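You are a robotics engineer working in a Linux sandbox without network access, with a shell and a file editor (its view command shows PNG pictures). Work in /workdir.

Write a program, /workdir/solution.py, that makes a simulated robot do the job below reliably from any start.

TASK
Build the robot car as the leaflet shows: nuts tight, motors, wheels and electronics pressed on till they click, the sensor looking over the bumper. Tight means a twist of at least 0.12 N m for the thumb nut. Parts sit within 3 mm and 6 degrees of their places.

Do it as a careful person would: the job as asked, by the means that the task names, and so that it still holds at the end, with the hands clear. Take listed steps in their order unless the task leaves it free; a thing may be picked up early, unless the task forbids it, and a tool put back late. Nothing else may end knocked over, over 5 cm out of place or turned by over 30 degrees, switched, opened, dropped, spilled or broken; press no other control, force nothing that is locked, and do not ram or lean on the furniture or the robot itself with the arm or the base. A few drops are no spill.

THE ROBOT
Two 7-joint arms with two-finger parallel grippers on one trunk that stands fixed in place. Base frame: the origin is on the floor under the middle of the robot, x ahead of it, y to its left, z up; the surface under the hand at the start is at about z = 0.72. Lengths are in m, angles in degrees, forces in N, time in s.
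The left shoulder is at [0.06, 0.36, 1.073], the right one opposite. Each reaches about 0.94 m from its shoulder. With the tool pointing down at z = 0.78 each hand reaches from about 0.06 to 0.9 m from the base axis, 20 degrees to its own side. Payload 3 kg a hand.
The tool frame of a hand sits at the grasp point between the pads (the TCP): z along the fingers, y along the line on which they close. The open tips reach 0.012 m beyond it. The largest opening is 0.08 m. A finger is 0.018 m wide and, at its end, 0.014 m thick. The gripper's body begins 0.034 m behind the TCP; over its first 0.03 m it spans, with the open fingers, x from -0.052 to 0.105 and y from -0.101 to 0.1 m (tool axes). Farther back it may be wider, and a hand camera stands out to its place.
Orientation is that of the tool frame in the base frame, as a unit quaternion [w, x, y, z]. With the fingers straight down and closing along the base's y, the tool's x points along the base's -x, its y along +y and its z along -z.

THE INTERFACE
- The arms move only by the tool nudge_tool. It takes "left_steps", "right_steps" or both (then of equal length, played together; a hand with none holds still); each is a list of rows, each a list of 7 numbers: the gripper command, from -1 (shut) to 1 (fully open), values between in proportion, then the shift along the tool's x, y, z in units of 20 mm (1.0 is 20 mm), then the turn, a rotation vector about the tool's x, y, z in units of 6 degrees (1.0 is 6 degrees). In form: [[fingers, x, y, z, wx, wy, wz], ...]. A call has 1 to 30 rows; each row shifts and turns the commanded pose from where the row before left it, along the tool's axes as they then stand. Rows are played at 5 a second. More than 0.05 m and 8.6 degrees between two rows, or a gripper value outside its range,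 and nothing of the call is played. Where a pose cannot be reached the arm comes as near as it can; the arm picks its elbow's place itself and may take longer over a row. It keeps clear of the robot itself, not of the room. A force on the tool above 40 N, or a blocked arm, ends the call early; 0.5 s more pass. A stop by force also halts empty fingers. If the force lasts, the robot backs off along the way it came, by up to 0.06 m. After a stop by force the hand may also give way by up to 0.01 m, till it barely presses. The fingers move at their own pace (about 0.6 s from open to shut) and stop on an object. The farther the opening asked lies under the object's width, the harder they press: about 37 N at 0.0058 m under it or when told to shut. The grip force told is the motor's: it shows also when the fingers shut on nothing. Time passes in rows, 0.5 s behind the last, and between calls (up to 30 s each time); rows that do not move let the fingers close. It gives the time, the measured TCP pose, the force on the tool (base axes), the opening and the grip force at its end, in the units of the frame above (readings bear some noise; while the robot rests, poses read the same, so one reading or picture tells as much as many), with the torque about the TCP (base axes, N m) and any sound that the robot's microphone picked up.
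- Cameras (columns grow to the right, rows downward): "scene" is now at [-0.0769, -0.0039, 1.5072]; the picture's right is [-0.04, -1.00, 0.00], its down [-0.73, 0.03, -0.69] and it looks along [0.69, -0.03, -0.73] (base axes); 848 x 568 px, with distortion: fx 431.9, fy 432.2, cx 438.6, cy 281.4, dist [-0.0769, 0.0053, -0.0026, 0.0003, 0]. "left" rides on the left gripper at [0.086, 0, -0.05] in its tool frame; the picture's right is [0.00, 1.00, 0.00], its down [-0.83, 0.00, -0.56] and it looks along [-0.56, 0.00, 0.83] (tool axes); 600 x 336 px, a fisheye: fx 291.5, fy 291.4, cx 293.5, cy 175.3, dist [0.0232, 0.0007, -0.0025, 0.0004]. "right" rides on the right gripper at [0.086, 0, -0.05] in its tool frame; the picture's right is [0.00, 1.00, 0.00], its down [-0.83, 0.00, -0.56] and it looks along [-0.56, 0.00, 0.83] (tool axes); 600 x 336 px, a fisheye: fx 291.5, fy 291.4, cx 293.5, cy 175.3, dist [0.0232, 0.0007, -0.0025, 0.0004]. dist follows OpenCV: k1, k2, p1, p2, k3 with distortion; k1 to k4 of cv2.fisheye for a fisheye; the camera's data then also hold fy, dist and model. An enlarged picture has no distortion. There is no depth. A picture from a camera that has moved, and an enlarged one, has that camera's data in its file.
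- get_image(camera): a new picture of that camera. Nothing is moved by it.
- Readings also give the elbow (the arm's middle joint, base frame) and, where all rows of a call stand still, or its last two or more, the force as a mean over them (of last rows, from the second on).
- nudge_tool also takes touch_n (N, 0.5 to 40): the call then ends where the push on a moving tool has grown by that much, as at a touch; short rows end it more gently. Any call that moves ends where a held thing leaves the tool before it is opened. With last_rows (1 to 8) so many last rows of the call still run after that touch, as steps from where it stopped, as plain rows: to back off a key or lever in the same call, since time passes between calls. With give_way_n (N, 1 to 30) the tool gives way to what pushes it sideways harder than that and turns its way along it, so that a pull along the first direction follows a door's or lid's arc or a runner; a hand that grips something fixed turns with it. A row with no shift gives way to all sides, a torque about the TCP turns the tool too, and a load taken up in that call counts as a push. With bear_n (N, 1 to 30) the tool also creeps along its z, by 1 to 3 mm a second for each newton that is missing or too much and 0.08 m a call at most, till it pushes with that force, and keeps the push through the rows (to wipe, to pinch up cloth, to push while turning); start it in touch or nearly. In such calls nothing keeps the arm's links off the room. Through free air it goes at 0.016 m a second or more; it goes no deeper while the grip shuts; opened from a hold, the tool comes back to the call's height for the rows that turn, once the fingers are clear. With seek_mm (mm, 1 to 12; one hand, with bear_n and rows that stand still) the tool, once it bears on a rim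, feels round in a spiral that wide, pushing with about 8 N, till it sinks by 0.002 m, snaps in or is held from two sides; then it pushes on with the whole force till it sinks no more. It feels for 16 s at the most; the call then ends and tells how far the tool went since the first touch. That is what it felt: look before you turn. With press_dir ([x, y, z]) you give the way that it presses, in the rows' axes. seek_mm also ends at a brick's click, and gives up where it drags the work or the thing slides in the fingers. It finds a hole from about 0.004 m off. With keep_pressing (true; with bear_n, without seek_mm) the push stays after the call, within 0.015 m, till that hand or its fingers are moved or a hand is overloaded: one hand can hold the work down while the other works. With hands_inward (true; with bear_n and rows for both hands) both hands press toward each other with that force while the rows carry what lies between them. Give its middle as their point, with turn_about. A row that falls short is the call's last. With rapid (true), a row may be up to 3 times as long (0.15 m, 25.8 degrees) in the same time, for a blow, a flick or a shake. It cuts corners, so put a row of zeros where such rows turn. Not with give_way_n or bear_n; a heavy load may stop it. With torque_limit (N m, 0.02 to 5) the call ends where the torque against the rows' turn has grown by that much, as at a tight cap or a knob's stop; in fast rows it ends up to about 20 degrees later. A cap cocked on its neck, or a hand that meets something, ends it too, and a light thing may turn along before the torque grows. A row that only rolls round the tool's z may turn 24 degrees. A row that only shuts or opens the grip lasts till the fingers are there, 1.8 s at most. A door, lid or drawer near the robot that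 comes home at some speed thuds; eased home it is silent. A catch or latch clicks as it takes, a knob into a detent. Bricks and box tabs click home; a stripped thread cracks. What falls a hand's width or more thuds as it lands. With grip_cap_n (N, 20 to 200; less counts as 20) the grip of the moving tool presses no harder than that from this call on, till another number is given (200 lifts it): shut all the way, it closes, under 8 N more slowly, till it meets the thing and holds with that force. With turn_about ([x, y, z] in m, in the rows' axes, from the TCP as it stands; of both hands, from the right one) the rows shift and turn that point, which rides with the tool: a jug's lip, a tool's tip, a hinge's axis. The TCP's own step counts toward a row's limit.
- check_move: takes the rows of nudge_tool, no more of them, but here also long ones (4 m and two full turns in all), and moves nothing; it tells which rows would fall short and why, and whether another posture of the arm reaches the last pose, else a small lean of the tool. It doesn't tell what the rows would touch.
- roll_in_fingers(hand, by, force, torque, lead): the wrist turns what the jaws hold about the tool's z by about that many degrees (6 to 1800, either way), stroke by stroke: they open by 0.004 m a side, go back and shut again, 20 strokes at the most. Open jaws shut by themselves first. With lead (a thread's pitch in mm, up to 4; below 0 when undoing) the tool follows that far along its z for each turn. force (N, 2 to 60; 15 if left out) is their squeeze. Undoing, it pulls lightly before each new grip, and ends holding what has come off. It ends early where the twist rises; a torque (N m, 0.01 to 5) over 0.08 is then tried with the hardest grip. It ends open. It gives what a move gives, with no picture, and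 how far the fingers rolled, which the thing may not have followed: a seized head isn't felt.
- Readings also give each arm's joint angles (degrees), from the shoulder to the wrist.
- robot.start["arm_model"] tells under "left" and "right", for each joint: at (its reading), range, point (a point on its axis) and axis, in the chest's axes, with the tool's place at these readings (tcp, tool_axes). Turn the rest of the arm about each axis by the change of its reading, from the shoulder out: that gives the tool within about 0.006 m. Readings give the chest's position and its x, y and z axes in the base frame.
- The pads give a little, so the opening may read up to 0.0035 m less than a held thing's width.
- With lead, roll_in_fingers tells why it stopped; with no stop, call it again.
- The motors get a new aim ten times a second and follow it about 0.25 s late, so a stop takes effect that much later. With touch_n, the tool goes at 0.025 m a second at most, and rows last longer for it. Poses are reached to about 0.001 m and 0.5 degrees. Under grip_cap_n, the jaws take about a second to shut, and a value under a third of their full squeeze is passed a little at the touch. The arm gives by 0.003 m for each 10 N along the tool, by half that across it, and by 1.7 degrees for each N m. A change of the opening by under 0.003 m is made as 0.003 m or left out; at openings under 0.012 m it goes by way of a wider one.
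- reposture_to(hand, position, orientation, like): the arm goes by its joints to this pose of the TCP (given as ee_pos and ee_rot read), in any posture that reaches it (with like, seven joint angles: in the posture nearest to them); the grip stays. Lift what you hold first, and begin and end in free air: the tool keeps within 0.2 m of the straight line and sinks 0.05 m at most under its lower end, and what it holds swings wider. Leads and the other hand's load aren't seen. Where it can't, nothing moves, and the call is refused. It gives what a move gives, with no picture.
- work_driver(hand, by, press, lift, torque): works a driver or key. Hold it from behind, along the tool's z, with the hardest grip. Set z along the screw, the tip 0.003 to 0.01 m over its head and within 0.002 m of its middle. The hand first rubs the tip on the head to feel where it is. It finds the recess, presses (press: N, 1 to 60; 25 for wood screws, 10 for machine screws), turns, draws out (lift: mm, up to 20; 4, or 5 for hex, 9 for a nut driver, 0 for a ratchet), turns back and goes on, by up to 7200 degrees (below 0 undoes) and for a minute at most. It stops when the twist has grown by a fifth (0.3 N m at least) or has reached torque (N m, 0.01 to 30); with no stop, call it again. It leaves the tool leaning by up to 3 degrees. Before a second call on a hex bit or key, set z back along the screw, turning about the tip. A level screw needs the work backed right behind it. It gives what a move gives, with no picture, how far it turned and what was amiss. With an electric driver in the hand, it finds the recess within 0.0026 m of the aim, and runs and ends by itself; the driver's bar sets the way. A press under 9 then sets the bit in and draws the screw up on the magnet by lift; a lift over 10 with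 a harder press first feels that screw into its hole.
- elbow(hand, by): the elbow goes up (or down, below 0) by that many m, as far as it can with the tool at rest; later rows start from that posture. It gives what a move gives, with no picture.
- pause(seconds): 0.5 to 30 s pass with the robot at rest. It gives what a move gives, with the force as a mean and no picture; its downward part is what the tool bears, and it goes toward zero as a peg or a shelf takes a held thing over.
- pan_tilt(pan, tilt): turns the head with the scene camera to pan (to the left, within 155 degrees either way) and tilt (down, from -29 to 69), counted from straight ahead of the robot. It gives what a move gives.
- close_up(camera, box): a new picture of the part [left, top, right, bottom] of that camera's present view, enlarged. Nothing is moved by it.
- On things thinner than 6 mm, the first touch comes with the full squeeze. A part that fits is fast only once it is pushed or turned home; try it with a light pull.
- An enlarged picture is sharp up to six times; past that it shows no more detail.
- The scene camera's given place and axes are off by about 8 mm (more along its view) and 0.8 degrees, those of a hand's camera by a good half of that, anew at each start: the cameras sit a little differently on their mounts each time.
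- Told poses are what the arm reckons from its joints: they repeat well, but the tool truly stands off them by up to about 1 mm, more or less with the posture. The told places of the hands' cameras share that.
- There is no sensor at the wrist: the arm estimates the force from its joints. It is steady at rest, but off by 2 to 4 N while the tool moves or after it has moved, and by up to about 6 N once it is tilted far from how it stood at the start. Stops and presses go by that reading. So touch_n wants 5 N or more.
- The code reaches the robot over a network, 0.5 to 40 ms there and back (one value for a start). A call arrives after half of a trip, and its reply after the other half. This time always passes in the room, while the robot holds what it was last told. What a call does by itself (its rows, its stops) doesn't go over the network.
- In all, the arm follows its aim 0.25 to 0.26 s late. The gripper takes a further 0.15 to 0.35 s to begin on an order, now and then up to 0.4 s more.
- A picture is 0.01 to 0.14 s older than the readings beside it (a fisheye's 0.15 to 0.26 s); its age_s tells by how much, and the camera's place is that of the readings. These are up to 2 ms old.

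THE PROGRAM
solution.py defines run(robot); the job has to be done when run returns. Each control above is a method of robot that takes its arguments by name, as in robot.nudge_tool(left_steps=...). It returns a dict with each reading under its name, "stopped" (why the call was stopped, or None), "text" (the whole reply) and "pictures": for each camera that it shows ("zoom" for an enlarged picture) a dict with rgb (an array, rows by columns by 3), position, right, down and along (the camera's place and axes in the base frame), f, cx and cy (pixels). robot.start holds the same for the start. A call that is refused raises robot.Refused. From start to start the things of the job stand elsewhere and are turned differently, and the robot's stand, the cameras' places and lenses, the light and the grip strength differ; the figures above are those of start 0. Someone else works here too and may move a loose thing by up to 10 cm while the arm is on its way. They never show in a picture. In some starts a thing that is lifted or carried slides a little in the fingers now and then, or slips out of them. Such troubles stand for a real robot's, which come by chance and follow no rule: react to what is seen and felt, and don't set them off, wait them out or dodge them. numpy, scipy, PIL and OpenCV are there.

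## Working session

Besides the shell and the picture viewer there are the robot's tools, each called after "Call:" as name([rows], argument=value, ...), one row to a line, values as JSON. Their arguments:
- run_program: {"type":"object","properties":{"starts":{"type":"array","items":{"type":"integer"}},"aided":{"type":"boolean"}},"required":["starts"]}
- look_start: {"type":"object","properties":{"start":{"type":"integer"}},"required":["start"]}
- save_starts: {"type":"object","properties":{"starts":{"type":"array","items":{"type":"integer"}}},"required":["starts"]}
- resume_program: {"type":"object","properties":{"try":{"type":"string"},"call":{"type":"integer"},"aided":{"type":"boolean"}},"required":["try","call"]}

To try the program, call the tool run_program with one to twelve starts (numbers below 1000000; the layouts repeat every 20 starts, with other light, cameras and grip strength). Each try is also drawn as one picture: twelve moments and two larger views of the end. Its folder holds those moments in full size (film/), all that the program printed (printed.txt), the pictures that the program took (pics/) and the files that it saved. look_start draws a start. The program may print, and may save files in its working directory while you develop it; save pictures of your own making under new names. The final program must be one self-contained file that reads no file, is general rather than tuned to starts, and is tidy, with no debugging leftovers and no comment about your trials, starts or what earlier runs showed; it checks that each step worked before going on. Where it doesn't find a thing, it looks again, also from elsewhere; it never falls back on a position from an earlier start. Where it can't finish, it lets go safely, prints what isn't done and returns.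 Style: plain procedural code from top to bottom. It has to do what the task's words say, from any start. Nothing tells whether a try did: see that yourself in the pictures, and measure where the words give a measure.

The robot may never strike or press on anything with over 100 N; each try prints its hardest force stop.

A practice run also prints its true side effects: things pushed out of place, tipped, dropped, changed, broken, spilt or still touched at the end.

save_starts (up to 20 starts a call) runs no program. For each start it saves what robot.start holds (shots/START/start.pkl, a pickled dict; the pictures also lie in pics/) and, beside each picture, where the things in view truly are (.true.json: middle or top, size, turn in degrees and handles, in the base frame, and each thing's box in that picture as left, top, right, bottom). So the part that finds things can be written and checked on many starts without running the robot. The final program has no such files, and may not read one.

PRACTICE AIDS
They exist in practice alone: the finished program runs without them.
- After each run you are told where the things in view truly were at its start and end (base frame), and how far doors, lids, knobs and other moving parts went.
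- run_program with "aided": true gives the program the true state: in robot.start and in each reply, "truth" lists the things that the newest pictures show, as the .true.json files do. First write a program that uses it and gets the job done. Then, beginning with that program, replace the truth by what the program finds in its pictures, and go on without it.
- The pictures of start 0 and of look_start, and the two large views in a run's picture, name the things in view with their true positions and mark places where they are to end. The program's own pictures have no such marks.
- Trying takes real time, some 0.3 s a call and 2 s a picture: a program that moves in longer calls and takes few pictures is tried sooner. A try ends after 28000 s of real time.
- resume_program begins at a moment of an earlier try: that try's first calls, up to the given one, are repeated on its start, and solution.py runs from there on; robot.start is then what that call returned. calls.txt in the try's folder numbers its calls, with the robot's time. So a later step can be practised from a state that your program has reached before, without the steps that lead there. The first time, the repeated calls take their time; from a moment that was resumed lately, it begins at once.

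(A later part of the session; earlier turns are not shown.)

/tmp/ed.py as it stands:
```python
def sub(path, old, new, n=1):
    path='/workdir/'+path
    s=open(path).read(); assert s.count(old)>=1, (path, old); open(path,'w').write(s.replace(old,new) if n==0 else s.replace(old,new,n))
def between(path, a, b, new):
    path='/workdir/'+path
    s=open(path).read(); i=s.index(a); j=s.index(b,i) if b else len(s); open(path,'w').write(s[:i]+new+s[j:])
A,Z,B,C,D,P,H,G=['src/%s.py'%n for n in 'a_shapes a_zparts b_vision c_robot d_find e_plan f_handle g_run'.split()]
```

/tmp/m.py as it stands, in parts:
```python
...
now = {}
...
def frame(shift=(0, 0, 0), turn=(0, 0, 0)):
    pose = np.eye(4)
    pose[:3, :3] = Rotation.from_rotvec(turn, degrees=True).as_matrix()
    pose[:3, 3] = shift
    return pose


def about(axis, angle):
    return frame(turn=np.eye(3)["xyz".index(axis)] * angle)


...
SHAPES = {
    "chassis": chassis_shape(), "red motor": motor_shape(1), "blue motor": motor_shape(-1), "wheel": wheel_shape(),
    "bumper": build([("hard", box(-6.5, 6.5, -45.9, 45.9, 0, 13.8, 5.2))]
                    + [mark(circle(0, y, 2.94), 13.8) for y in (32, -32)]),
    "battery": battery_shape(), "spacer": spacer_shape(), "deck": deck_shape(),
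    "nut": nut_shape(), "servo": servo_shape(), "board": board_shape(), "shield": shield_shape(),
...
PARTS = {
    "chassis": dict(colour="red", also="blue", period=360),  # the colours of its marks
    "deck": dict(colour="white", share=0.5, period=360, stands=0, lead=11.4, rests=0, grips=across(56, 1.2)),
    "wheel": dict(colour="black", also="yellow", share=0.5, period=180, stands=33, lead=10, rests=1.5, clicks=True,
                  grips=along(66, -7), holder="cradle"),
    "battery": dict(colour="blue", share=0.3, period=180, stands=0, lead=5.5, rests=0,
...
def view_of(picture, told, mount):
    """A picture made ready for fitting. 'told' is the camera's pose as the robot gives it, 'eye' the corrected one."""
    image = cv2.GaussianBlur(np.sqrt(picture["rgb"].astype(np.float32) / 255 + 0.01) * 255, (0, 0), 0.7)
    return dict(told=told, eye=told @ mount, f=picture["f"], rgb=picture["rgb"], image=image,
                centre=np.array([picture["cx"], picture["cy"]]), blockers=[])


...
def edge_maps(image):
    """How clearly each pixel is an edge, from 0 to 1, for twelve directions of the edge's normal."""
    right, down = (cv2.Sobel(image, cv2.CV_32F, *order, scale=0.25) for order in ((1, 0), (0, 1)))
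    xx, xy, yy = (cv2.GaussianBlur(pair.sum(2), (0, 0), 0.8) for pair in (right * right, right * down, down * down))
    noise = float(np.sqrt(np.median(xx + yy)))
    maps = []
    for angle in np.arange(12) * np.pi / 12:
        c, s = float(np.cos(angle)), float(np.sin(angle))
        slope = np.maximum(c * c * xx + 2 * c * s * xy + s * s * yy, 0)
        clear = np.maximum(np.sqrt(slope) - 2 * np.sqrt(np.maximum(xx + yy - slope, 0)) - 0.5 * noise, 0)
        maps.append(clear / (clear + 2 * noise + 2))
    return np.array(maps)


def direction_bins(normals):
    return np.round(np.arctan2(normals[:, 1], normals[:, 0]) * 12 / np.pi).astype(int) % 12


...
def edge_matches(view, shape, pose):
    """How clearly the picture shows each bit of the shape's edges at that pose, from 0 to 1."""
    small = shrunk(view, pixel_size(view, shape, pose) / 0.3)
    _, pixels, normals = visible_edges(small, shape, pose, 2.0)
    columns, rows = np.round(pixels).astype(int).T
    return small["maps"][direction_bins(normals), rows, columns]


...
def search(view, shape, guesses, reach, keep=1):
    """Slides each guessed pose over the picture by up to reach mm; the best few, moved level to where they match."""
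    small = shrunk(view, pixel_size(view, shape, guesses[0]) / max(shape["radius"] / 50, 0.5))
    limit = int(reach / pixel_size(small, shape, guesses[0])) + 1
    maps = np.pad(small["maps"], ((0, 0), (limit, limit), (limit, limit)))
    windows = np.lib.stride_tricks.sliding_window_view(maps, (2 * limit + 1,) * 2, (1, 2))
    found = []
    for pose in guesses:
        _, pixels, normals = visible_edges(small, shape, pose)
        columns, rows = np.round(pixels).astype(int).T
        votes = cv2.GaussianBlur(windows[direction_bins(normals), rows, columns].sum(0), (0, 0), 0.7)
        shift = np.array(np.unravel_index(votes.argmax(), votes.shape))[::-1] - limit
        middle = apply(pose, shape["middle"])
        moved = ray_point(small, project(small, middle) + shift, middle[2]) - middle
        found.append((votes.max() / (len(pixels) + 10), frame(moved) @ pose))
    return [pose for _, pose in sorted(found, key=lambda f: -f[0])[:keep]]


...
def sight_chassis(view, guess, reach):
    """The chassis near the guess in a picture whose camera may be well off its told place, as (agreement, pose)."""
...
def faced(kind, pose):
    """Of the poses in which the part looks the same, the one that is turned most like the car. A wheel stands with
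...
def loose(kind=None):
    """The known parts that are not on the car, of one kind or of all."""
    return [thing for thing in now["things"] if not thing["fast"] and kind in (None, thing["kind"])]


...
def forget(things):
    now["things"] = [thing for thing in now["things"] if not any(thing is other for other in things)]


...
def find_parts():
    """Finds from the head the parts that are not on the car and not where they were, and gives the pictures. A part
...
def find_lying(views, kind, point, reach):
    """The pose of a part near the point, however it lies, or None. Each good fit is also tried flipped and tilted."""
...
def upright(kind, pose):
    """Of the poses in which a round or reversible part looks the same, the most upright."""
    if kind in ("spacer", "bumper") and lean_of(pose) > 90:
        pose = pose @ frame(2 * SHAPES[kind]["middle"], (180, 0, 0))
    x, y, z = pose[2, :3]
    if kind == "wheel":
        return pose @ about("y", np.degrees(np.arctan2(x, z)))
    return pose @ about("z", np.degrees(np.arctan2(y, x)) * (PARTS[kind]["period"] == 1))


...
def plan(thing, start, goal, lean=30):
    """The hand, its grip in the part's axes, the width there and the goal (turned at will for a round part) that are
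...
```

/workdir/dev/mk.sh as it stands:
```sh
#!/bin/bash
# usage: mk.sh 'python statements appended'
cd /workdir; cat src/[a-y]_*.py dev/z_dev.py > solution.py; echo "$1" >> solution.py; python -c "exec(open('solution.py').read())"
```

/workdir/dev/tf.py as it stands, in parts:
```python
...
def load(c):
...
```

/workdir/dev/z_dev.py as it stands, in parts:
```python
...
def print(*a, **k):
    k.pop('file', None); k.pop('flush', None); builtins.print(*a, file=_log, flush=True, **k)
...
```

View /tmp/s.png

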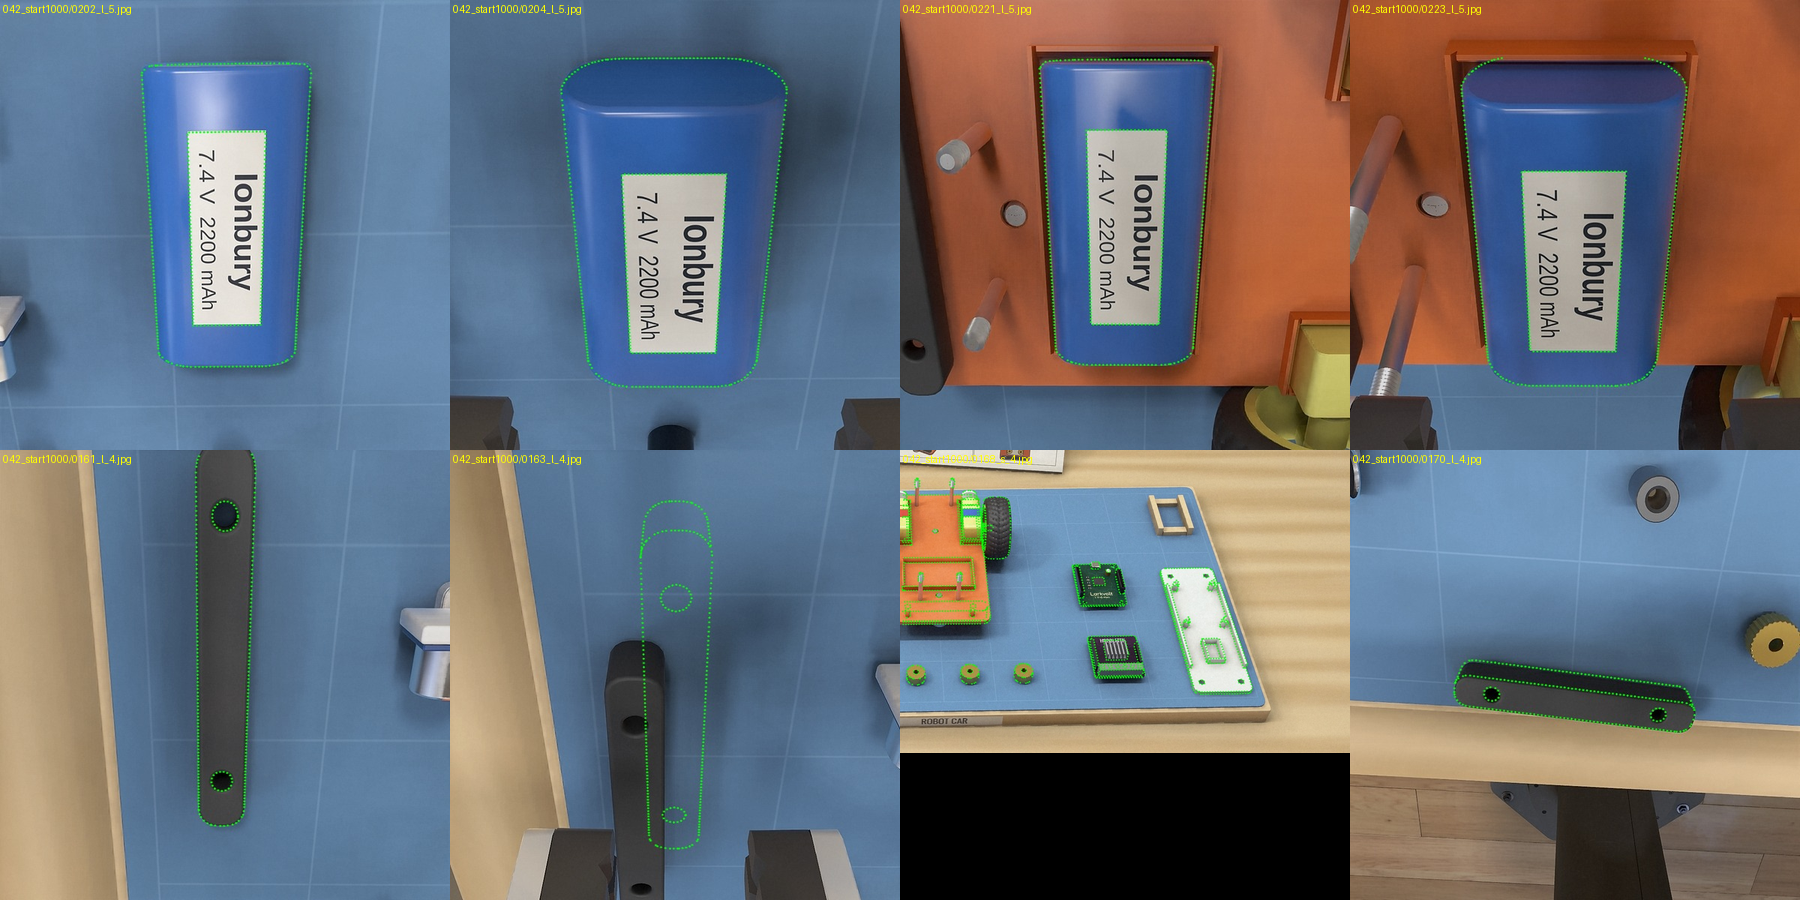

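```bash
cd /workdir; python - <<'E'
exec(open('/tmp/ed.py').read())
sub(D,'''    return pose @ about("z", np.degrees(np.arctan2(y, x)) * (PARTS[kind]["period"] == 1))''',
'''    return pose @ about("z", np.degrees(np.arctan2(y, x))) if PARTS[kind]["period"] == 1 else faced(kind, pose)''')
E
cat src/[a-y]_*.py > /tmp/m.py; awk 'length>120' /tmp/m.py; timeout 550 python dev/tp.py > /tmp/b 2>&1; diff /tmp/a /tmp/b | head -40; dev/mk.sh 'SCREWLOG=True; KEEP=True'; df -h /workdir | tail -1
```

```text
1,12c1,12
< (531, -60) red:r90 blu:r90/5 whe:l-90 whe:r-90 bum:l-90 bat:l-90 spa:l-75 spa:l-75 spa:l-90 spa:l-75 dec:r-0 nut:r120 nut:r60 nut:r90 nut:r75 ser:l-0 boa:r-0 shi:r-0 sen:l180
< (531, 40) red:l-90/5 blu:l-90 whe:l-90 whe:r-90 bum:l-90 bat:l-90 spa:l-75 spa:l-60 spa:l-75 spa:l-60 dec:r-0 nut:l-60 nut:l-120 nut:l-75 nut:r90 ser:l-0 boa:r-0 shi:r-0 sen:l180
< (581, -160) red:r90 blu:r90/5 whe:l-90 whe:r-90 bum:r90 bat:r90 spa:r75 spa:r75 spa:r90 spa:r90 dec:r-0 nut:r120 nut:r60 nut:r90 nut:r60 ser:r-0 boa:r-0 shi:r-0 sen:r-0
< (581, -10) red:l-90/5 blu:r90/5 whe:l-90 whe:r-90 bum:l-90 bat:l-90 spa:l-75 spa:l-60 spa:l-75 spa:l-75 dec:r-0 nut:l-60 nut:r60 nut:l-90 nut:r75 ser:l-0 boa:r-0 shi:r-0 sen:l180
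< (631, -110) red:l-90/5 blu:r90/5 whe:l-90 whe:r-90 bum:l-90 bat:l-90 spa:r75 spa:r75 spa:r90 spa:r90 dec:r-0 nut:r120 nut:r60 nut:r90 nut:r60 ser:l-0 boa:r-0 shi:r-0 sen:r-0
< (631, -60) red:l-90/5 blu:r90/5 whe:l-90 whe:r-90 bum:l-90 bat:l-90 spa:r90 spa:r90 spa:l-75 spa:l-75 dec:r-0 nut:r120 nut:r60 nut:r90 nut:r75 ser:l-0 boa:r-0 shi:r-0 sen:l180
< (631, -10) red:l-90/5 blu:r90/5 whe:l-90 whe:r-90 bum:l-90 bat:l-90 spa:l-75 spa:l-60 spa:l-75 spa:l-60 dec:r-0 nut:l-60 nut:r60 nut:l-75 nut:r75 ser:l-0 boa:r-0 shi:r-0 sen:l180
< (681, -160) red:r90/-10 blu:r90/5 whe:l-90 whe:r-90 bum:r90 bat:r90 spa:r75 spa:r75 spa:r75 spa:r75 dec:r-0 nut:r30 nut:r60 nut:r90 nut:r60 ser:r-0 boa:r-0 shi:r-0 sen:r-0
< (681, -60) red:l-90/5 blu:r90/5 whe:l-90 whe:r-90 bum:l-90 bat:l-90 spa:r75 spa:r60/-5 spa:l-75 spa:l-75 dec:r-0 nut:r120 nut:r60 nut:r90 nut:r75 ser:l-0 boa:r-0 shi:r-0 sen:l180
< (681, -10) red:l-90/5 blu:r90/5 whe:l-90 whe:r-90 bum:l-90 bat:l-90 spa:l-60 spa:l-60/-5 spa:l-75 spa:l-60 dec:r-0 nut:l-60 nut:r60 nut:l-75 nut:r75 ser:l-0 boa:r-0 shi:r-0 sen:l180
< (681, 40) red:l-90/5 blu:r90/5 whe:l-90 whe:r-90 bum:l-90 bat:l-90 spa:l-60 spa:l-60 spa:l-60 spa:l-60 dec:r-0 nut:l-60 nut:l-120 nut:l-75 nut:l-90 ser:l-0 boa:r-0 shi:l-0 sen:l180
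< (731, -110) red:RELAY(l lean0>0 tool15>15 fall0 at[ 30 160]) r90/10 blu:r90/5 whe:l-90/-10 whe:r-90 bum:r90 bat:l-90 spa:r75 spa:r45/-15 spa:r75 spa:r75 dec:r-0 nut:r30 nut:r60 nut:r90 nut:r60 ser:l-0 boa:r-0 shi:r-0 sen:r-0
---
> (531, -60) red:r90 blu:r90/5 whe:l-90 whe:r-90 bum:l-90 bat:l-90 spa:l-75 spa:l-75 spa:l-90 spa:l-75 dec:r-0 nut:r120 nut:r60 nut:r90 nut:r75 ser:l-0 boa:r-0 shi:r-0 sen:l180 2s
> (531, 40) red:l-90/5 blu:l-90 whe:l-90 whe:r-90 bum:l-90 bat:l-90 spa:l-75 spa:l-60 spa:l-75 spa:l-60 dec:r-0 nut:l-60 nut:l-120 nut:l-75 nut:r90 ser:l-0 boa:r-0 shi:r-0 sen:l180 2s
> (581, -160) red:r90 blu:r90/5 whe:l-90 whe:r-90 bum:r90 bat:r90 spa:r75 spa:r75 spa:r90 spa:r90 dec:r-0 nut:r120 nut:r60 nut:r90 nut:r60 ser:r-0 boa:r-0 shi:r-0 sen:r-0 2s
> (581, -10) red:l-90/5 blu:r90/5 whe:l-90 whe:r-90 bum:l-90 bat:l-90 spa:l-75 spa:l-60 spa:l-75 spa:l-75 dec:r-0 nut:l-60 nut:r60 nut:l-90 nut:r75 ser:l-0 boa:r-0 shi:r-0 sen:l180 2s
> (631, -110) red:l-90/5 blu:r90/5 whe:l-90 whe:r-90 bum:l-90 bat:l-90 spa:r75 spa:r75 spa:r90 spa:r90 dec:r-0 nut:r120 nut:r60 nut:r90 nut:r60 ser:l-0 boa:r-0 shi:r-0 sen:r-0 2s
> (631, -60) red:l-90/5 blu:r90/5 whe:l-90 whe:r-90 bum:l-90 bat:l-90 spa:r90 spa:r90 spa:l-75 spa:l-75 dec:r-0 nut:r120 nut:r60 nut:r90 nut:r75 ser:l-0 boa:r-0 shi:r-0 sen:l180 2s
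> (631, -10) red:l-90/5 blu:r90/5 whe:l-90 whe:r-90 bum:l-90 bat:l-90 spa:l-75 spa:l-60 spa:l-75 spa:l-60 dec:r-0 nut:l-60 nut:r60 nut:l-75 nut:r75 ser:l-0 boa:r-0 shi:r-0 sen:l180 2s
> (681, -160) red:r90/-10 blu:r90/5 whe:l-90 whe:r-90 bum:r90 bat:r90 spa:r75 spa:r75 spa:r75 spa:r75 dec:r-0 nut:r30 nut:r60 nut:r90 nut:r60 ser:r-0 boa:r-0 shi:r-0 sen:r-0 2s
> (681, -60) red:l-90/5 blu:r90/5 whe:l-90 whe:r-90 bum:l-90 bat:l-90 spa:r75 spa:r60/-5 spa:l-75 spa:l-75 dec:r-0 nut:r120 nut:r60 nut:r90 nut:r75 ser:l-0 boa:r-0 shi:r-0 sen:l180 2s
> (681, -10) red:l-90/5 blu:r90/5 whe:l-90 whe:r-90 bum:l-90 bat:l-90 spa:l-60 spa:l-60/-5 spa:l-75 spa:l-60 dec:r-0 nut:l-60 nut:r60 nut:l-75 nut:r75 ser:l-0 boa:r-0 shi:r-0 sen:l180 3s
> (681, 40) red:l-90/5 blu:r90/5 whe:l-90 whe:r-90 bum:l-90 bat:l-90 spa:l-60 spa:l-60 spa:l-60 spa:l-60 dec:r-0 nut:l-60 nut:l-120 nut:l-75 nut:r75 ser:l-0 boa:r-0 shi:l-0 sen:l180 2s
> (731, -110) red:RELAY(l lean0>0 tool15>15 fall0 at[ 30 160]) r90/10 blu:r90/5 whe:l-90/-10 whe:r-90 bum:r90 bat:l-90 spa:r75 spa:r45/-15 spa:r75 spa:r75 dec:r-0 nut:r30 nut:r60 nut:r90 nut:r60 ser:l-0 boa:r-0 shi:r-0 sen:r-0 3s
/dev/vda        252G  9.4G   72G  12% /
```

Call:
run_program(starts=[1002,1007,1009,1010,1012,1003,1004,1013,1008,1011,1036,1025])

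```text
start 1002: the program ran to its end; ended at 2097 s after 804 calls; force stops 0; side effects: none; picture: runs/044_start1002/film.png
truly, at the start (base frame, m): battery pack middle [0.572, 0.245, 0.749], turned -90.0 degrees; bumper bar middle [0.427, 0.215, 0.747], turned -90.0 degrees; upper deck middle [0.495, -0.278, 0.749], turned -90.0 degrees; deck spacer middle [0.572, 0.165, 0.753], turned -90.0 degrees; deck spacer middle [0.542, 0.12, 0.753], turned -90.0 degrees; deck spacer middle [0.512, 0.165, 0.753], turned -90.0 degrees; deck spacer middle [0.482, 0.12, 0.753], turned -90.0 degrees; red banded motor middle [0.662, 0.175, 0.751], turned -90.0 degrees; car wheel middle [0.661, 0.258, 0.773], turned -180.0 degrees; blue banded motor middle [0.662, -0.195, 0.751], turned -90.0 degrees; car wheel middle [0.661, -0.278, 0.773], turned 0.0 degrees; thumb nut middle [0.435, 0.068, 0.745], turned -90.0 degrees; thumb nut middle [0.435, 0.016, 0.745], turned -90.0 degrees; thumb nut middle [0.435, -0.036, 0.745], turned -90.0 degrees; thumb nut middle [0.435, -0.088, 0.745], turned -90.0 degrees; control board middle [0.552, -0.18, 0.752], turned -90.0 degrees
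truly, at the end (base frame, m): battery pack middle [0.55, -0.01, 0.777], turned -90.0 degrees; bumper bar middle [0.494, -0.01, 0.775], turned -90.0 degrees; upper deck middle [0.587, -0.01, 0.803], turned -90.0 degrees; deck spacer middle [0.66, -0.028, 0.781], turned -121.0 degrees; deck spacer middle [0.659, 0.01, 0.781], turned -88.0 degrees; deck spacer middle [0.516, -0.029, 0.781], turned -29.0 degrees; deck spacer middle [0.515, 0.009, 0.781], turned -27.0 degrees; red banded motor middle [0.629, 0.028, 0.779], turned -90.0 degrees; car wheel middle [0.61, 0.055, 0.779], turned 5.0 degrees; blue banded motor middle [0.629, -0.048, 0.779], turned -90.0 degrees; car wheel middle [0.61, -0.074, 0.779], turned 0.0 degrees; thumb nut middle [0.516, 0.009, 0.803], turned -26.0 degrees; thumb nut middle [0.66, 0.009, 0.803], turned -51.0 degrees; thumb nut middle [0.66, -0.029, 0.803], turned -177.0 degrees; thumb nut middle [0.516, -0.029, 0.803], turned 170.0 degrees; control board middle [0.613, -0.01, 0.812], turned -90.0 degrees

start 1007: the simulator could not run this start; take another

start 1009: the simulator could not run this start; take another

start 1010: the simulator could not run this start; take another

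start 1012: the program ran to its end; ended at 2065 s after 799 calls; force stops 0; side effects: none; picture: runs/044_start1012/film.png
truly, at the start (base frame, m): battery pack middle [0.722, 0.145, 0.749], turned -90.0 degrees; bumper bar middle [0.577, 0.115, 0.747], turned -90.0 degrees; upper deck middle [0.645, -0.378, 0.749], turned -90.0 degrees; deck spacer middle [0.722, 0.065, 0.753], turned -90.0 degrees; deck spacer middle [0.692, 0.02, 0.753], turned -90.0 degrees; deck spacer middle [0.662, 0.065, 0.753], turned -90.0 degrees; deck spacer middle [0.632, 0.02, 0.753], turned -90.0 degrees; red banded motor middle [0.812, 0.075, 0.751], turned -90.0 degrees; car wheel middle [0.811, 0.158, 0.773], turned -180.0 degrees; blue banded motor middle [0.812, -0.295, 0.751], turned -90.0 degrees; car wheel middle [0.811, -0.378, 0.773], turned 0.0 degrees; thumb nut middle [0.585, -0.032, 0.745], turned -90.0 degrees; thumb nut middle [0.585, -0.084, 0.745], turned -90.0 degrees; thumb nut middle [0.585, -0.136, 0.745], turned -90.0 degrees; thumb nut middle [0.585, -0.188, 0.745], turned -90.0 degrees; control board middle [0.702, -0.28, 0.752], turned -90.0 degrees
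truly, at the end (base frame, m): battery pack middle [0.701, -0.11, 0.777], turned -90.0 degrees; bumper bar middle [0.644, -0.109, 0.775], turned -90.0 degrees; upper deck middle [0.738, -0.109, 0.803], turned -90.0 degrees; deck spacer middle [0.81, -0.128, 0.781], turned -75.0 degrees; deck spacer middle [0.81, -0.09, 0.781], turned -60.0 degrees; deck spacer middle [0.666, -0.128, 0.781], turned -151.0 degrees; deck spacer middle [0.666, -0.09, 0.781], turned -151.0 degrees; red banded motor middle [0.78, -0.071, 0.779], turned -90.0 degrees; car wheel middle [0.76, -0.045, 0.779], turned 180.0 degrees; blue banded motor middle [0.78, -0.147, 0.779], turned -90.0 degrees; car wheel middle [0.76, -0.174, 0.779], turned 1.0 degrees; thumb nut middle [0.666, -0.09, 0.803], turned 148.0 degrees; thumb nut middle [0.81, -0.09, 0.803], turned -143.0 degrees; thumb nut middle [0.81, -0.128, 0.803], turned -178.0 degrees; thumb nut middle [0.666, -0.128, 0.803], turned -178.0 degrees; control board middle [0.764, -0.109, 0.812], turned -90.0 degrees

start 1003: the simulator could not run this start; take another

start 1004: the simulator could not run this start; take another

start 1013: the simulator could not run this start; take another

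start 1008: the program did not end by itself; ended at 71 s after 33 calls; force stops 0; side effects: none; picture: runs/044_start1008/film.png
truly, at the start (base frame, m): battery pack middle [0.522, 0.195, 0.749], turned -90.0 degrees; bumper bar middle [0.377, 0.165, 0.747], turned -90.0 degrees; upper deck middle [0.445, -0.328, 0.749], turned -90.0 degrees; deck spacer middle [0.522, 0.115, 0.753], turned -90.0 degrees; deck spacer middle [0.492, 0.07, 0.753], turned -90.0 degrees; deck spacer middle [0.462, 0.115, 0.753], turned -90.0 degrees; deck spacer middle [0.432, 0.07, 0.753], turned -90.0 degrees; red banded motor middle [0.612, 0.125, 0.751], turned -90.0 degrees; car wheel middle [0.611, 0.208, 0.773], turned 180.0 degrees; blue banded motor middle [0.612, -0.245, 0.751], turned -90.0 degrees; car wheel middle [0.611, -0.328, 0.773], turned 0.0 degrees; thumb nut middle [0.385, 0.018, 0.745], turned -90.0 degrees; thumb nut middle [0.385, -0.034, 0.745], turned -90.0 degrees; thumb nut middle [0.385, -0.086, 0.745], turned -90.0 degrees; thumb nut middle [0.385, -0.138, 0.745], turned -90.0 degrees; control board middle [0.502, -0.23, 0.752], turned -90.0 degrees
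truly, at the end (base frame, m): battery pack middle [0.522, 0.195, 0.749], turned -90.0 degrees; bumper bar middle [0.377, 0.165, 0.747], turned -90.0 degrees; upper deck middle [0.445, -0.328, 0.749], turned -90.0 degrees; deck spacer middle [0.522, 0.115, 0.753], turned -90.0 degrees; deck spacer middle [0.492, 0.07, 0.753], turned -90.0 degrees; deck spacer middle [0.462, 0.115, 0.753], turned -90.0 degrees; deck spacer middle [0.432, 0.07, 0.753], turned -90.0 degrees; red banded motor middle [0.612, 0.125, 0.751], turned -90.0 degrees; car wheel middle [0.611, 0.208, 0.773], turned 180.0 degrees; blue banded motor middle [0.612, -0.245, 0.751], turned -90.0 degrees; car wheel middle [0.611, -0.328, 0.773], turned 0.0 degrees; thumb nut middle [0.385, 0.018, 0.745], turned -90.0 degrees; thumb nut middle [0.385, -0.034, 0.745], turned -90.0 degrees; thumb nut middle [0.385, -0.086, 0.745], turned -90.0 degrees; thumb nut middle [0.385, -0.138, 0.745], turned -90.0 degrees; control board middle [0.502, -0.23, 0.752], turned -90.0 degrees

start 1011: the simulator could not run this start; take another

start 1036: the simulator could not run this start; take another

start 1025: the simulator could not run this start; take another
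```

```bash
cd /workdir; ls runs | grep 044; cat runs/044_start1008/printed.txt | tail; cat runs/044_start1008/log.txt | tail -5; tail -3 runs/044_start1008/calls.txt; free -g; nproc; df -h /workdir /tmp | tail -2; ps aux --sort=-rss | head -5 | cut -c1-150
```

```text
044_start1002
044_start1003
044_start1004
044_start1007
044_start1008
044_start1009
044_start1010
044_start1011
044_start1012
044_start1013
044_start1025
044_start1036
31 67.5 s close_up
32 70.8 s nudge_tool
33 70.8 s close_up
               total        used        free      shared  buff/cache   available
Mem:               3           0           3           0           0           3
Swap:              0           0           0
2
/dev/vda        252G   11G   72G  13% /
/dev/vda        252G   11G   72G  13% /
USER       PID %CPU %MEM    VSZ   RSS TTY      STAT START   TIME COMMAND
root         1  0.5  0.3  67920 14516 ?        S<Ll 02:35   4:32 /process_api --firecracker-init --addr 0.0.0.0:2024 --max-ws-buffer-size 32768 --bloc
agent    18152  0.0  0.1   7112  4208 ?        R    17:41   0:00 ps aux --sort=-rss
agent      445  0.0  0.0   6092  3344 ?        Ss   02:35   0:01 bash /dev/fd/3
```

```bash
cd /workdir; cat > /tmp/nutstat.py <<'E'
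import re,sys
import numpy as np
for f in sys.argv[1:]:
    print('==',f)
    cur=[];step=None;tq=0
    for l in open(f+'/log.txt'):
        m=re.match(r'== state (\d+)',l)
        if m:
            if cur:
                a=np.array(cur); print('  step',step,'n',len(a),'strokes',int((a[:,6]==24).sum()),'max open force',np.abs(a[:,:3]).max(0),'n>6N',(np.linalg.norm(a[:,:3],axis=1)>6).sum(),'offs',np.abs(a[a[:,6]==24][:,3:5]).max(0),'torque stops',tq)
            cur=[];step=m.group(1);tq=0
        tq+='torque grew' in l
        m=re.match(r'\s+s#\d+ n(\d+) \[(.*?)\] J.* F\[(.*?)\] w(.*)',l)
        if m and float(m.group(4))>21: cur.append([*map(float,m.group(3).split()),*list(map(float,m.group(2).split()))[:3],int(m.group(1))])
        if not l.startswith((' ','=')) or 'feel' in l or '40 N' in l: print('   ',l[:150].rstrip())
E
python /tmp/nutstat.py runs/044_start1002 runs/044_start1012
```

```text
== runs/044_start1002
      feel right 768.20 seen 770.65
    wheel: the wheel slipped out of the fingers
  step 11 n 53 strokes 15 max open force [3. 2. 2.] n>6N 0 offs [0.8 1.2] torque stops 2
  step 12 n 59 strokes 15 max open force [3. 3. 2.] n>6N 0 offs [0.8 0.7] torque stops 2
  step 13 n 51 strokes 15 max open force [2. 2. 3.] n>6N 0 offs [0.9 0.6] torque stops 2
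  step 14 n 49 strokes 15 max open force [3. 3. 2.] n>6N 0 offs [0.9 0.7] torque stops 2
== runs/044_start1012
      feel right 767.80 seen 769.56
  step 11 n 49 strokes 15 max open force [1. 3. 4.] n>6N 0 offs [1.  0.7] torque stops 2
  step 12 n 53 strokes 15 max open force [2. 2. 3.] n>6N 0 offs [0.6 0.8] torque stops 2
  step 13 n 69 strokes 17 max open force [2. 3. 4.] n>6N 0 offs [0.4 1.3] torque stops 3
  step 14 n 60 strokes 15 max open force [2. 2. 4.] n>6N 0 offs [0.8 0.9] torque stops 2
```

```bash
cd /workdir; for s in 1007 1009 1010 1003 1004 1013 1008 1011 1036 1025 1002 1012; do d=runs/044_start$s; echo "$s: $(ls $d | tr '\n' ' ' | cut -c1-100) | calls $(wc -l < $d/calls.txt 2>/dev/null) | $(tail -1 $d/log.txt 2>/dev/null | cut -c1-80) | $(stat -c %y $d | cut -c12-19)"; done; dmesg 2>/dev/null | tail -5; du -sh runs/044_start1002 runs
```

```text
1007: log.txt pics printed.txt solution.py  | calls  |  | 16:46:41
1009: log.txt pics printed.txt solution.py  | calls  |  | 16:46:33
1010: log.txt pics printed.txt solution.py  | calls  |   scene mount [-7.63 -9.54  5.81  0.69  0.49  0.77] | 16:46:00
1003: log.txt pics printed.txt solution.py  | calls  |  | 16:47:08
1004: log.txt pics printed.txt solution.py  | calls  |   scene mount [-2.37  3.63 -3.63 -0.39  0.13  0.91] | 16:45:58
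1013: log.txt pics printed.txt solution.py  | calls  |  | 16:47:16
1008: calls.txt film film.png log.txt pics printed.txt solution.py  | calls 33 |  | 16:50:36
1011: log.txt pics printed.txt solution.py  | calls  |   scene mount [-3.18  3.8  -7.05  0.15 -0.61  0.38] | 16:46:01
1036: log.txt pics printed.txt solution.py  | calls  |  | 16:47:09
1025: log.txt pics printed.txt solution.py  | calls  |  | 16:46:41
1002: calls.txt film film.png log.txt ov pics printed.txt solution.py state_0.pkl state_1.pkl state_10.pkl | calls 804 | == state 19 at call 803 t=2088.7 | 17:40:04
1012: calls.txt film film.png log.txt ov pics printed.txt solution.py state_0.pkl state_1.pkl state_10.pkl | calls 799 | == state 19 at call 798 t=2057.8 | 17:39:21
350M	runs/044_start1002
7.6G	runsbash: runs/044_start1007/calls.txt: No such file or directory
bash: runs/044_start1009/calls.txt: No such file or directory
bash: runs/044_start1010/calls.txt: No such file or directory
bash: runs/044_start1003/calls.txt: No such file or directory
bash: runs/044_start1004/calls.txt: No such file or directory
bash: runs/044_start1013/calls.txt: No such file or directory
bash: runs/044_start1011/calls.txt: No such file or directory
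bash: runs/044_start1036/calls.txt: No such file or directory
bash: runs/044_start1025/calls.txt: No such file or directory
```

```bash
cd /workdir; cat > /tmp/t3.py <<'E'
import resource,pickle,glob,tracemalloc,time
def rss(tag): 
    print(tag,'peak RSS',resource.getrusage(resource.RUSAGE_SELF).ru_maxrss//1024,'MB; traced peak',tracemalloc.get_traced_memory()[1]>>20,'t %.1f'%(time.time()-T0)); tracemalloc.reset_peak()
T0=time.time()
exec(open('/tmp/m.py').read())
tracemalloc.start()
rss('import')
R='runs/044_start1002'
S=pickle.load(open(R+'/state_0.pkl','rb'))['now']; now.update(S)
V=pickle.load(open(glob.glob(R+'/ov/views_cal_*')[0],'rb'))
def mk(v):
    w=view_of(dict(rgb=v['rgb'],f=v['f'],cx=v['centre'][0],cy=v['centre'][1]),v['told'],inv(v['told'])@v['eye'])
    w['blockers']=[(SHAPES[k],p,g) for k,p,g in v['blockers']]; return w
print([(v['tag'],v['rgb'].shape) for v in V])
rss('loaded')
sg=[]
for v in [v for v in V if v['camera']=='left']:
    w=mk(v); sg.append((w,sight_chassis(w,v['fits']['chassis'],50)))
rss('hand cal'); del sg,w
sc=[v for v in V if v['camera']=='scene']
overview=lambda:[mk(v) for v in sc[-2:]]
now['things']=now['things'][:1]; now['holders']=[]
find_parts(); rss('parts %d'%len(now['things']))
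t=loose('wheel')[0]; plan(t,t['pose'],now['things'][0]['pose']@frame((28,63,11))); rss('plan')
f=sorted(glob.glob(R+'/ov/views_[23]_*'))
for g in f:
    W=pickle.load(open(g,'rb')); print(g,[v['tag'] for v in W])
E
python /tmp/t3.py
```

```text
import peak RSS 99 MB; traced peak 0 t 1.2
[('0004_s', (572, 848, 3)), ('0006_l', (600, 600, 3)), ('0008_l', (600, 600, 3)), ('0010_l', (600, 600, 3)), ('0012_l', (600, 600, 3)), ('0014_l', (600, 600, 3)), ('0016_l', (600, 600, 3)), ('0018_l', (600, 600, 3)), ('0021_r', (600, 600, 3)), ('0023_r', (600, 600, 3)), ('0025_r', (600, 600, 3)), ('0027_r', (600, 600, 3)), ('0029_r', (600, 600, 3)), ('0031_r', (600, 600, 3)), ('0033_r', (600, 600, 3)), ('0039_s', (572, 848, 3)), ('0040_s', (572, 848, 3)), ('0041_s', (572, 848, 3))]
loaded peak RSS 119 MB; traced peak 22 t 1.3
hand cal peak RSS 339 MB; traced peak 235 t 15.1
parts 20 peak RSS 339 MB; traced peak 203 t 78.6Traceback (most recent call last):
  File "/tmp/t3.py", line 24, in <module>
    t=loose('wheel')[0]; plan(t,t['pose'],now['things'][0]['pose']@frame((28,63,11))); rss('plan')
                         ~~~~^^^^^^^^^^^^^^^^^^^^^^^^^^^^^^^^^^^^^^^^^^^^^^^^^^^^^^^^
  File "<string>", line 1301, in plan
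  File "<string>", line 1247, in has_room
KeyError: 'failed grips'
```

```bash
cd /workdir; cp /tmp/m.py /tmp/m_old.py; python - <<'E'
exec(open('/tmp/ed.py').read())
sub(B,'"""How clearly each pixel is an edge, from 0 to 1, for twelve directions of the edge\'s normal."""','"""How clearly each pixel is an edge, from 0 to 255, for twelve directions of the edge\'s normal."""')
sub(B,"maps.append(clear / (clear + 2 * noise + 2))","maps.append(cv2.convertScaleAbs(clear / (clear + 2 * noise + 2), alpha=255))")
sub(B,'return small["maps"][direction_bins(normals), rows, columns]','return small["maps"][direction_bins(normals), rows, columns] / 255')
sub(B,"votes = cv2.GaussianBlur(windows[direction_bins(normals), rows, columns].sum(0), (0, 0), 0.7)","votes = cv2.GaussianBlur(windows[direction_bins(normals), rows, columns].sum(0, np.float32), (0, 0), 0.7)")
E
cat src/[a-y]_*.py > /tmp/m.py; awk 'length>120' /tmp/m.py; grep -n '"maps"\|edge_maps' /tmp/m.py
cat > /tmp/t4.py <<'E'
import resource,pickle,glob,time,sys
T0=time.time()
exec(open(sys.argv[1]).read())
np.set_printoptions(precision=2,suppress=True,linewidth=200)
def rss(tag): print(tag,'peak RSS',resource.getrusage(resource.RUSAGE_SELF).ru_maxrss//1024,'MB t %.1f'%(time.time()-T0))
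R='runs/044_start1002'
S=pickle.load(open(R+'/state_0.pkl','rb'))['now']; now.update(S); now['failed grips']=[]
V=pickle.load(open(glob.glob(R+'/ov/views_cal_*')[0],'rb'))
def mk(v):
    w=view_of(dict(rgb=v['rgb'],f=v['f'],cx=v['centre'][0],cy=v['centre'][1]),v['told'],inv(v['told'])@v['eye'])
    w['blockers']=[(SHAPES[k],p,g) for k,p,g in v['blockers']]; return w
sg=[]
for v in [v for v in V if v['camera']=='left']:
    w=mk(v); sg.append((w,sight_chassis(w,v['fits']['chassis'],50)))
print([round(float(s[1][0]),3) for s in sg]); rss('hand cal'); del sg,w
sc=[v for v in V if v['camera']=='scene']
overview=lambda:[mk(v) for v in sc[-2:]]
now['things']=now['things'][:1]; now['holders']=[]
find_parts(); rss('parts %d'%len(now['things']))
print(np.array([t['pose'][:2,3] for t in now['things']]).sum(0))
t=loose('wheel')[0]; plan(t,t['pose'],now['things'][0]['pose']@frame((28,63,11))); rss('plan')
for g in sorted(glob.glob(R+'/ov/views_[23]_*')):
    W=pickle.load(open(g,'rb'))
    for i in range(len(W)-4):
        if W[i]['camera']=='scene' and W[i+1]['camera']!='scene':
            vs=[mk(v) for v in W[i+1:i+4]]; p=W[i+1]['fits'].get('wheel')
            if p is not None:
                forget(loose('wheel')); r=find_lying(vs,'wheel',p[:3,3],66); print(None if r is None else r[:3,3]); rss('lying')
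E
python /tmp/t4.py /tmp/m_old.py > /tmp/o1 2>&1 & python /tmp/t4.py /tmp/m.py > /tmp/o2 2>&1; wait; cat /tmp/o1 /tmp/o2
```

```text
481:def edge_maps(image):
505:        sizes[scale] = dict(image=image, maps=edge_maps(image))
514:    return small["maps"][direction_bins(normals), rows, columns] / 255
526:    maps = np.pad(small["maps"], ((0, 0), (limit, limit), (limit, limit)))
[0.597, 0.675, 0.586, 0.673, 0.648, 0.677, 0.643]
hand cal peak RSS 338 MB t 11.9
parts 20 peak RSS 338 MB t 35.9
[10567.     797.81]
plan peak RSS 338 MB t 35.9
[ 623.46 -125.1   773.3 ]
lying peak RSS 338 MB t 63.6
[0.597, 0.675, 0.586, 0.673, 0.648, 0.677, 0.643]
hand cal peak RSS 241 MB t 11.6
parts 20 peak RSS 241 MB t 32.7
[10567.01   797.81]
plan peak RSS 241 MB t 32.7
[ 623.46 -125.1   773.3 ]
lying peak RSS 241 MB t 59.3
```

```bash
cd /workdir; cat src/[a-y]_*.py > solution.py; cp solution.py /tmp/final_v6.py; rm -rf /tmp/src_v6; cp -r src /tmp/src_v6; python -c "exec(open('solution.py').read())"; grep -n "open(\|pickle\|DEV" solution.py
```

```text
(no output)
```

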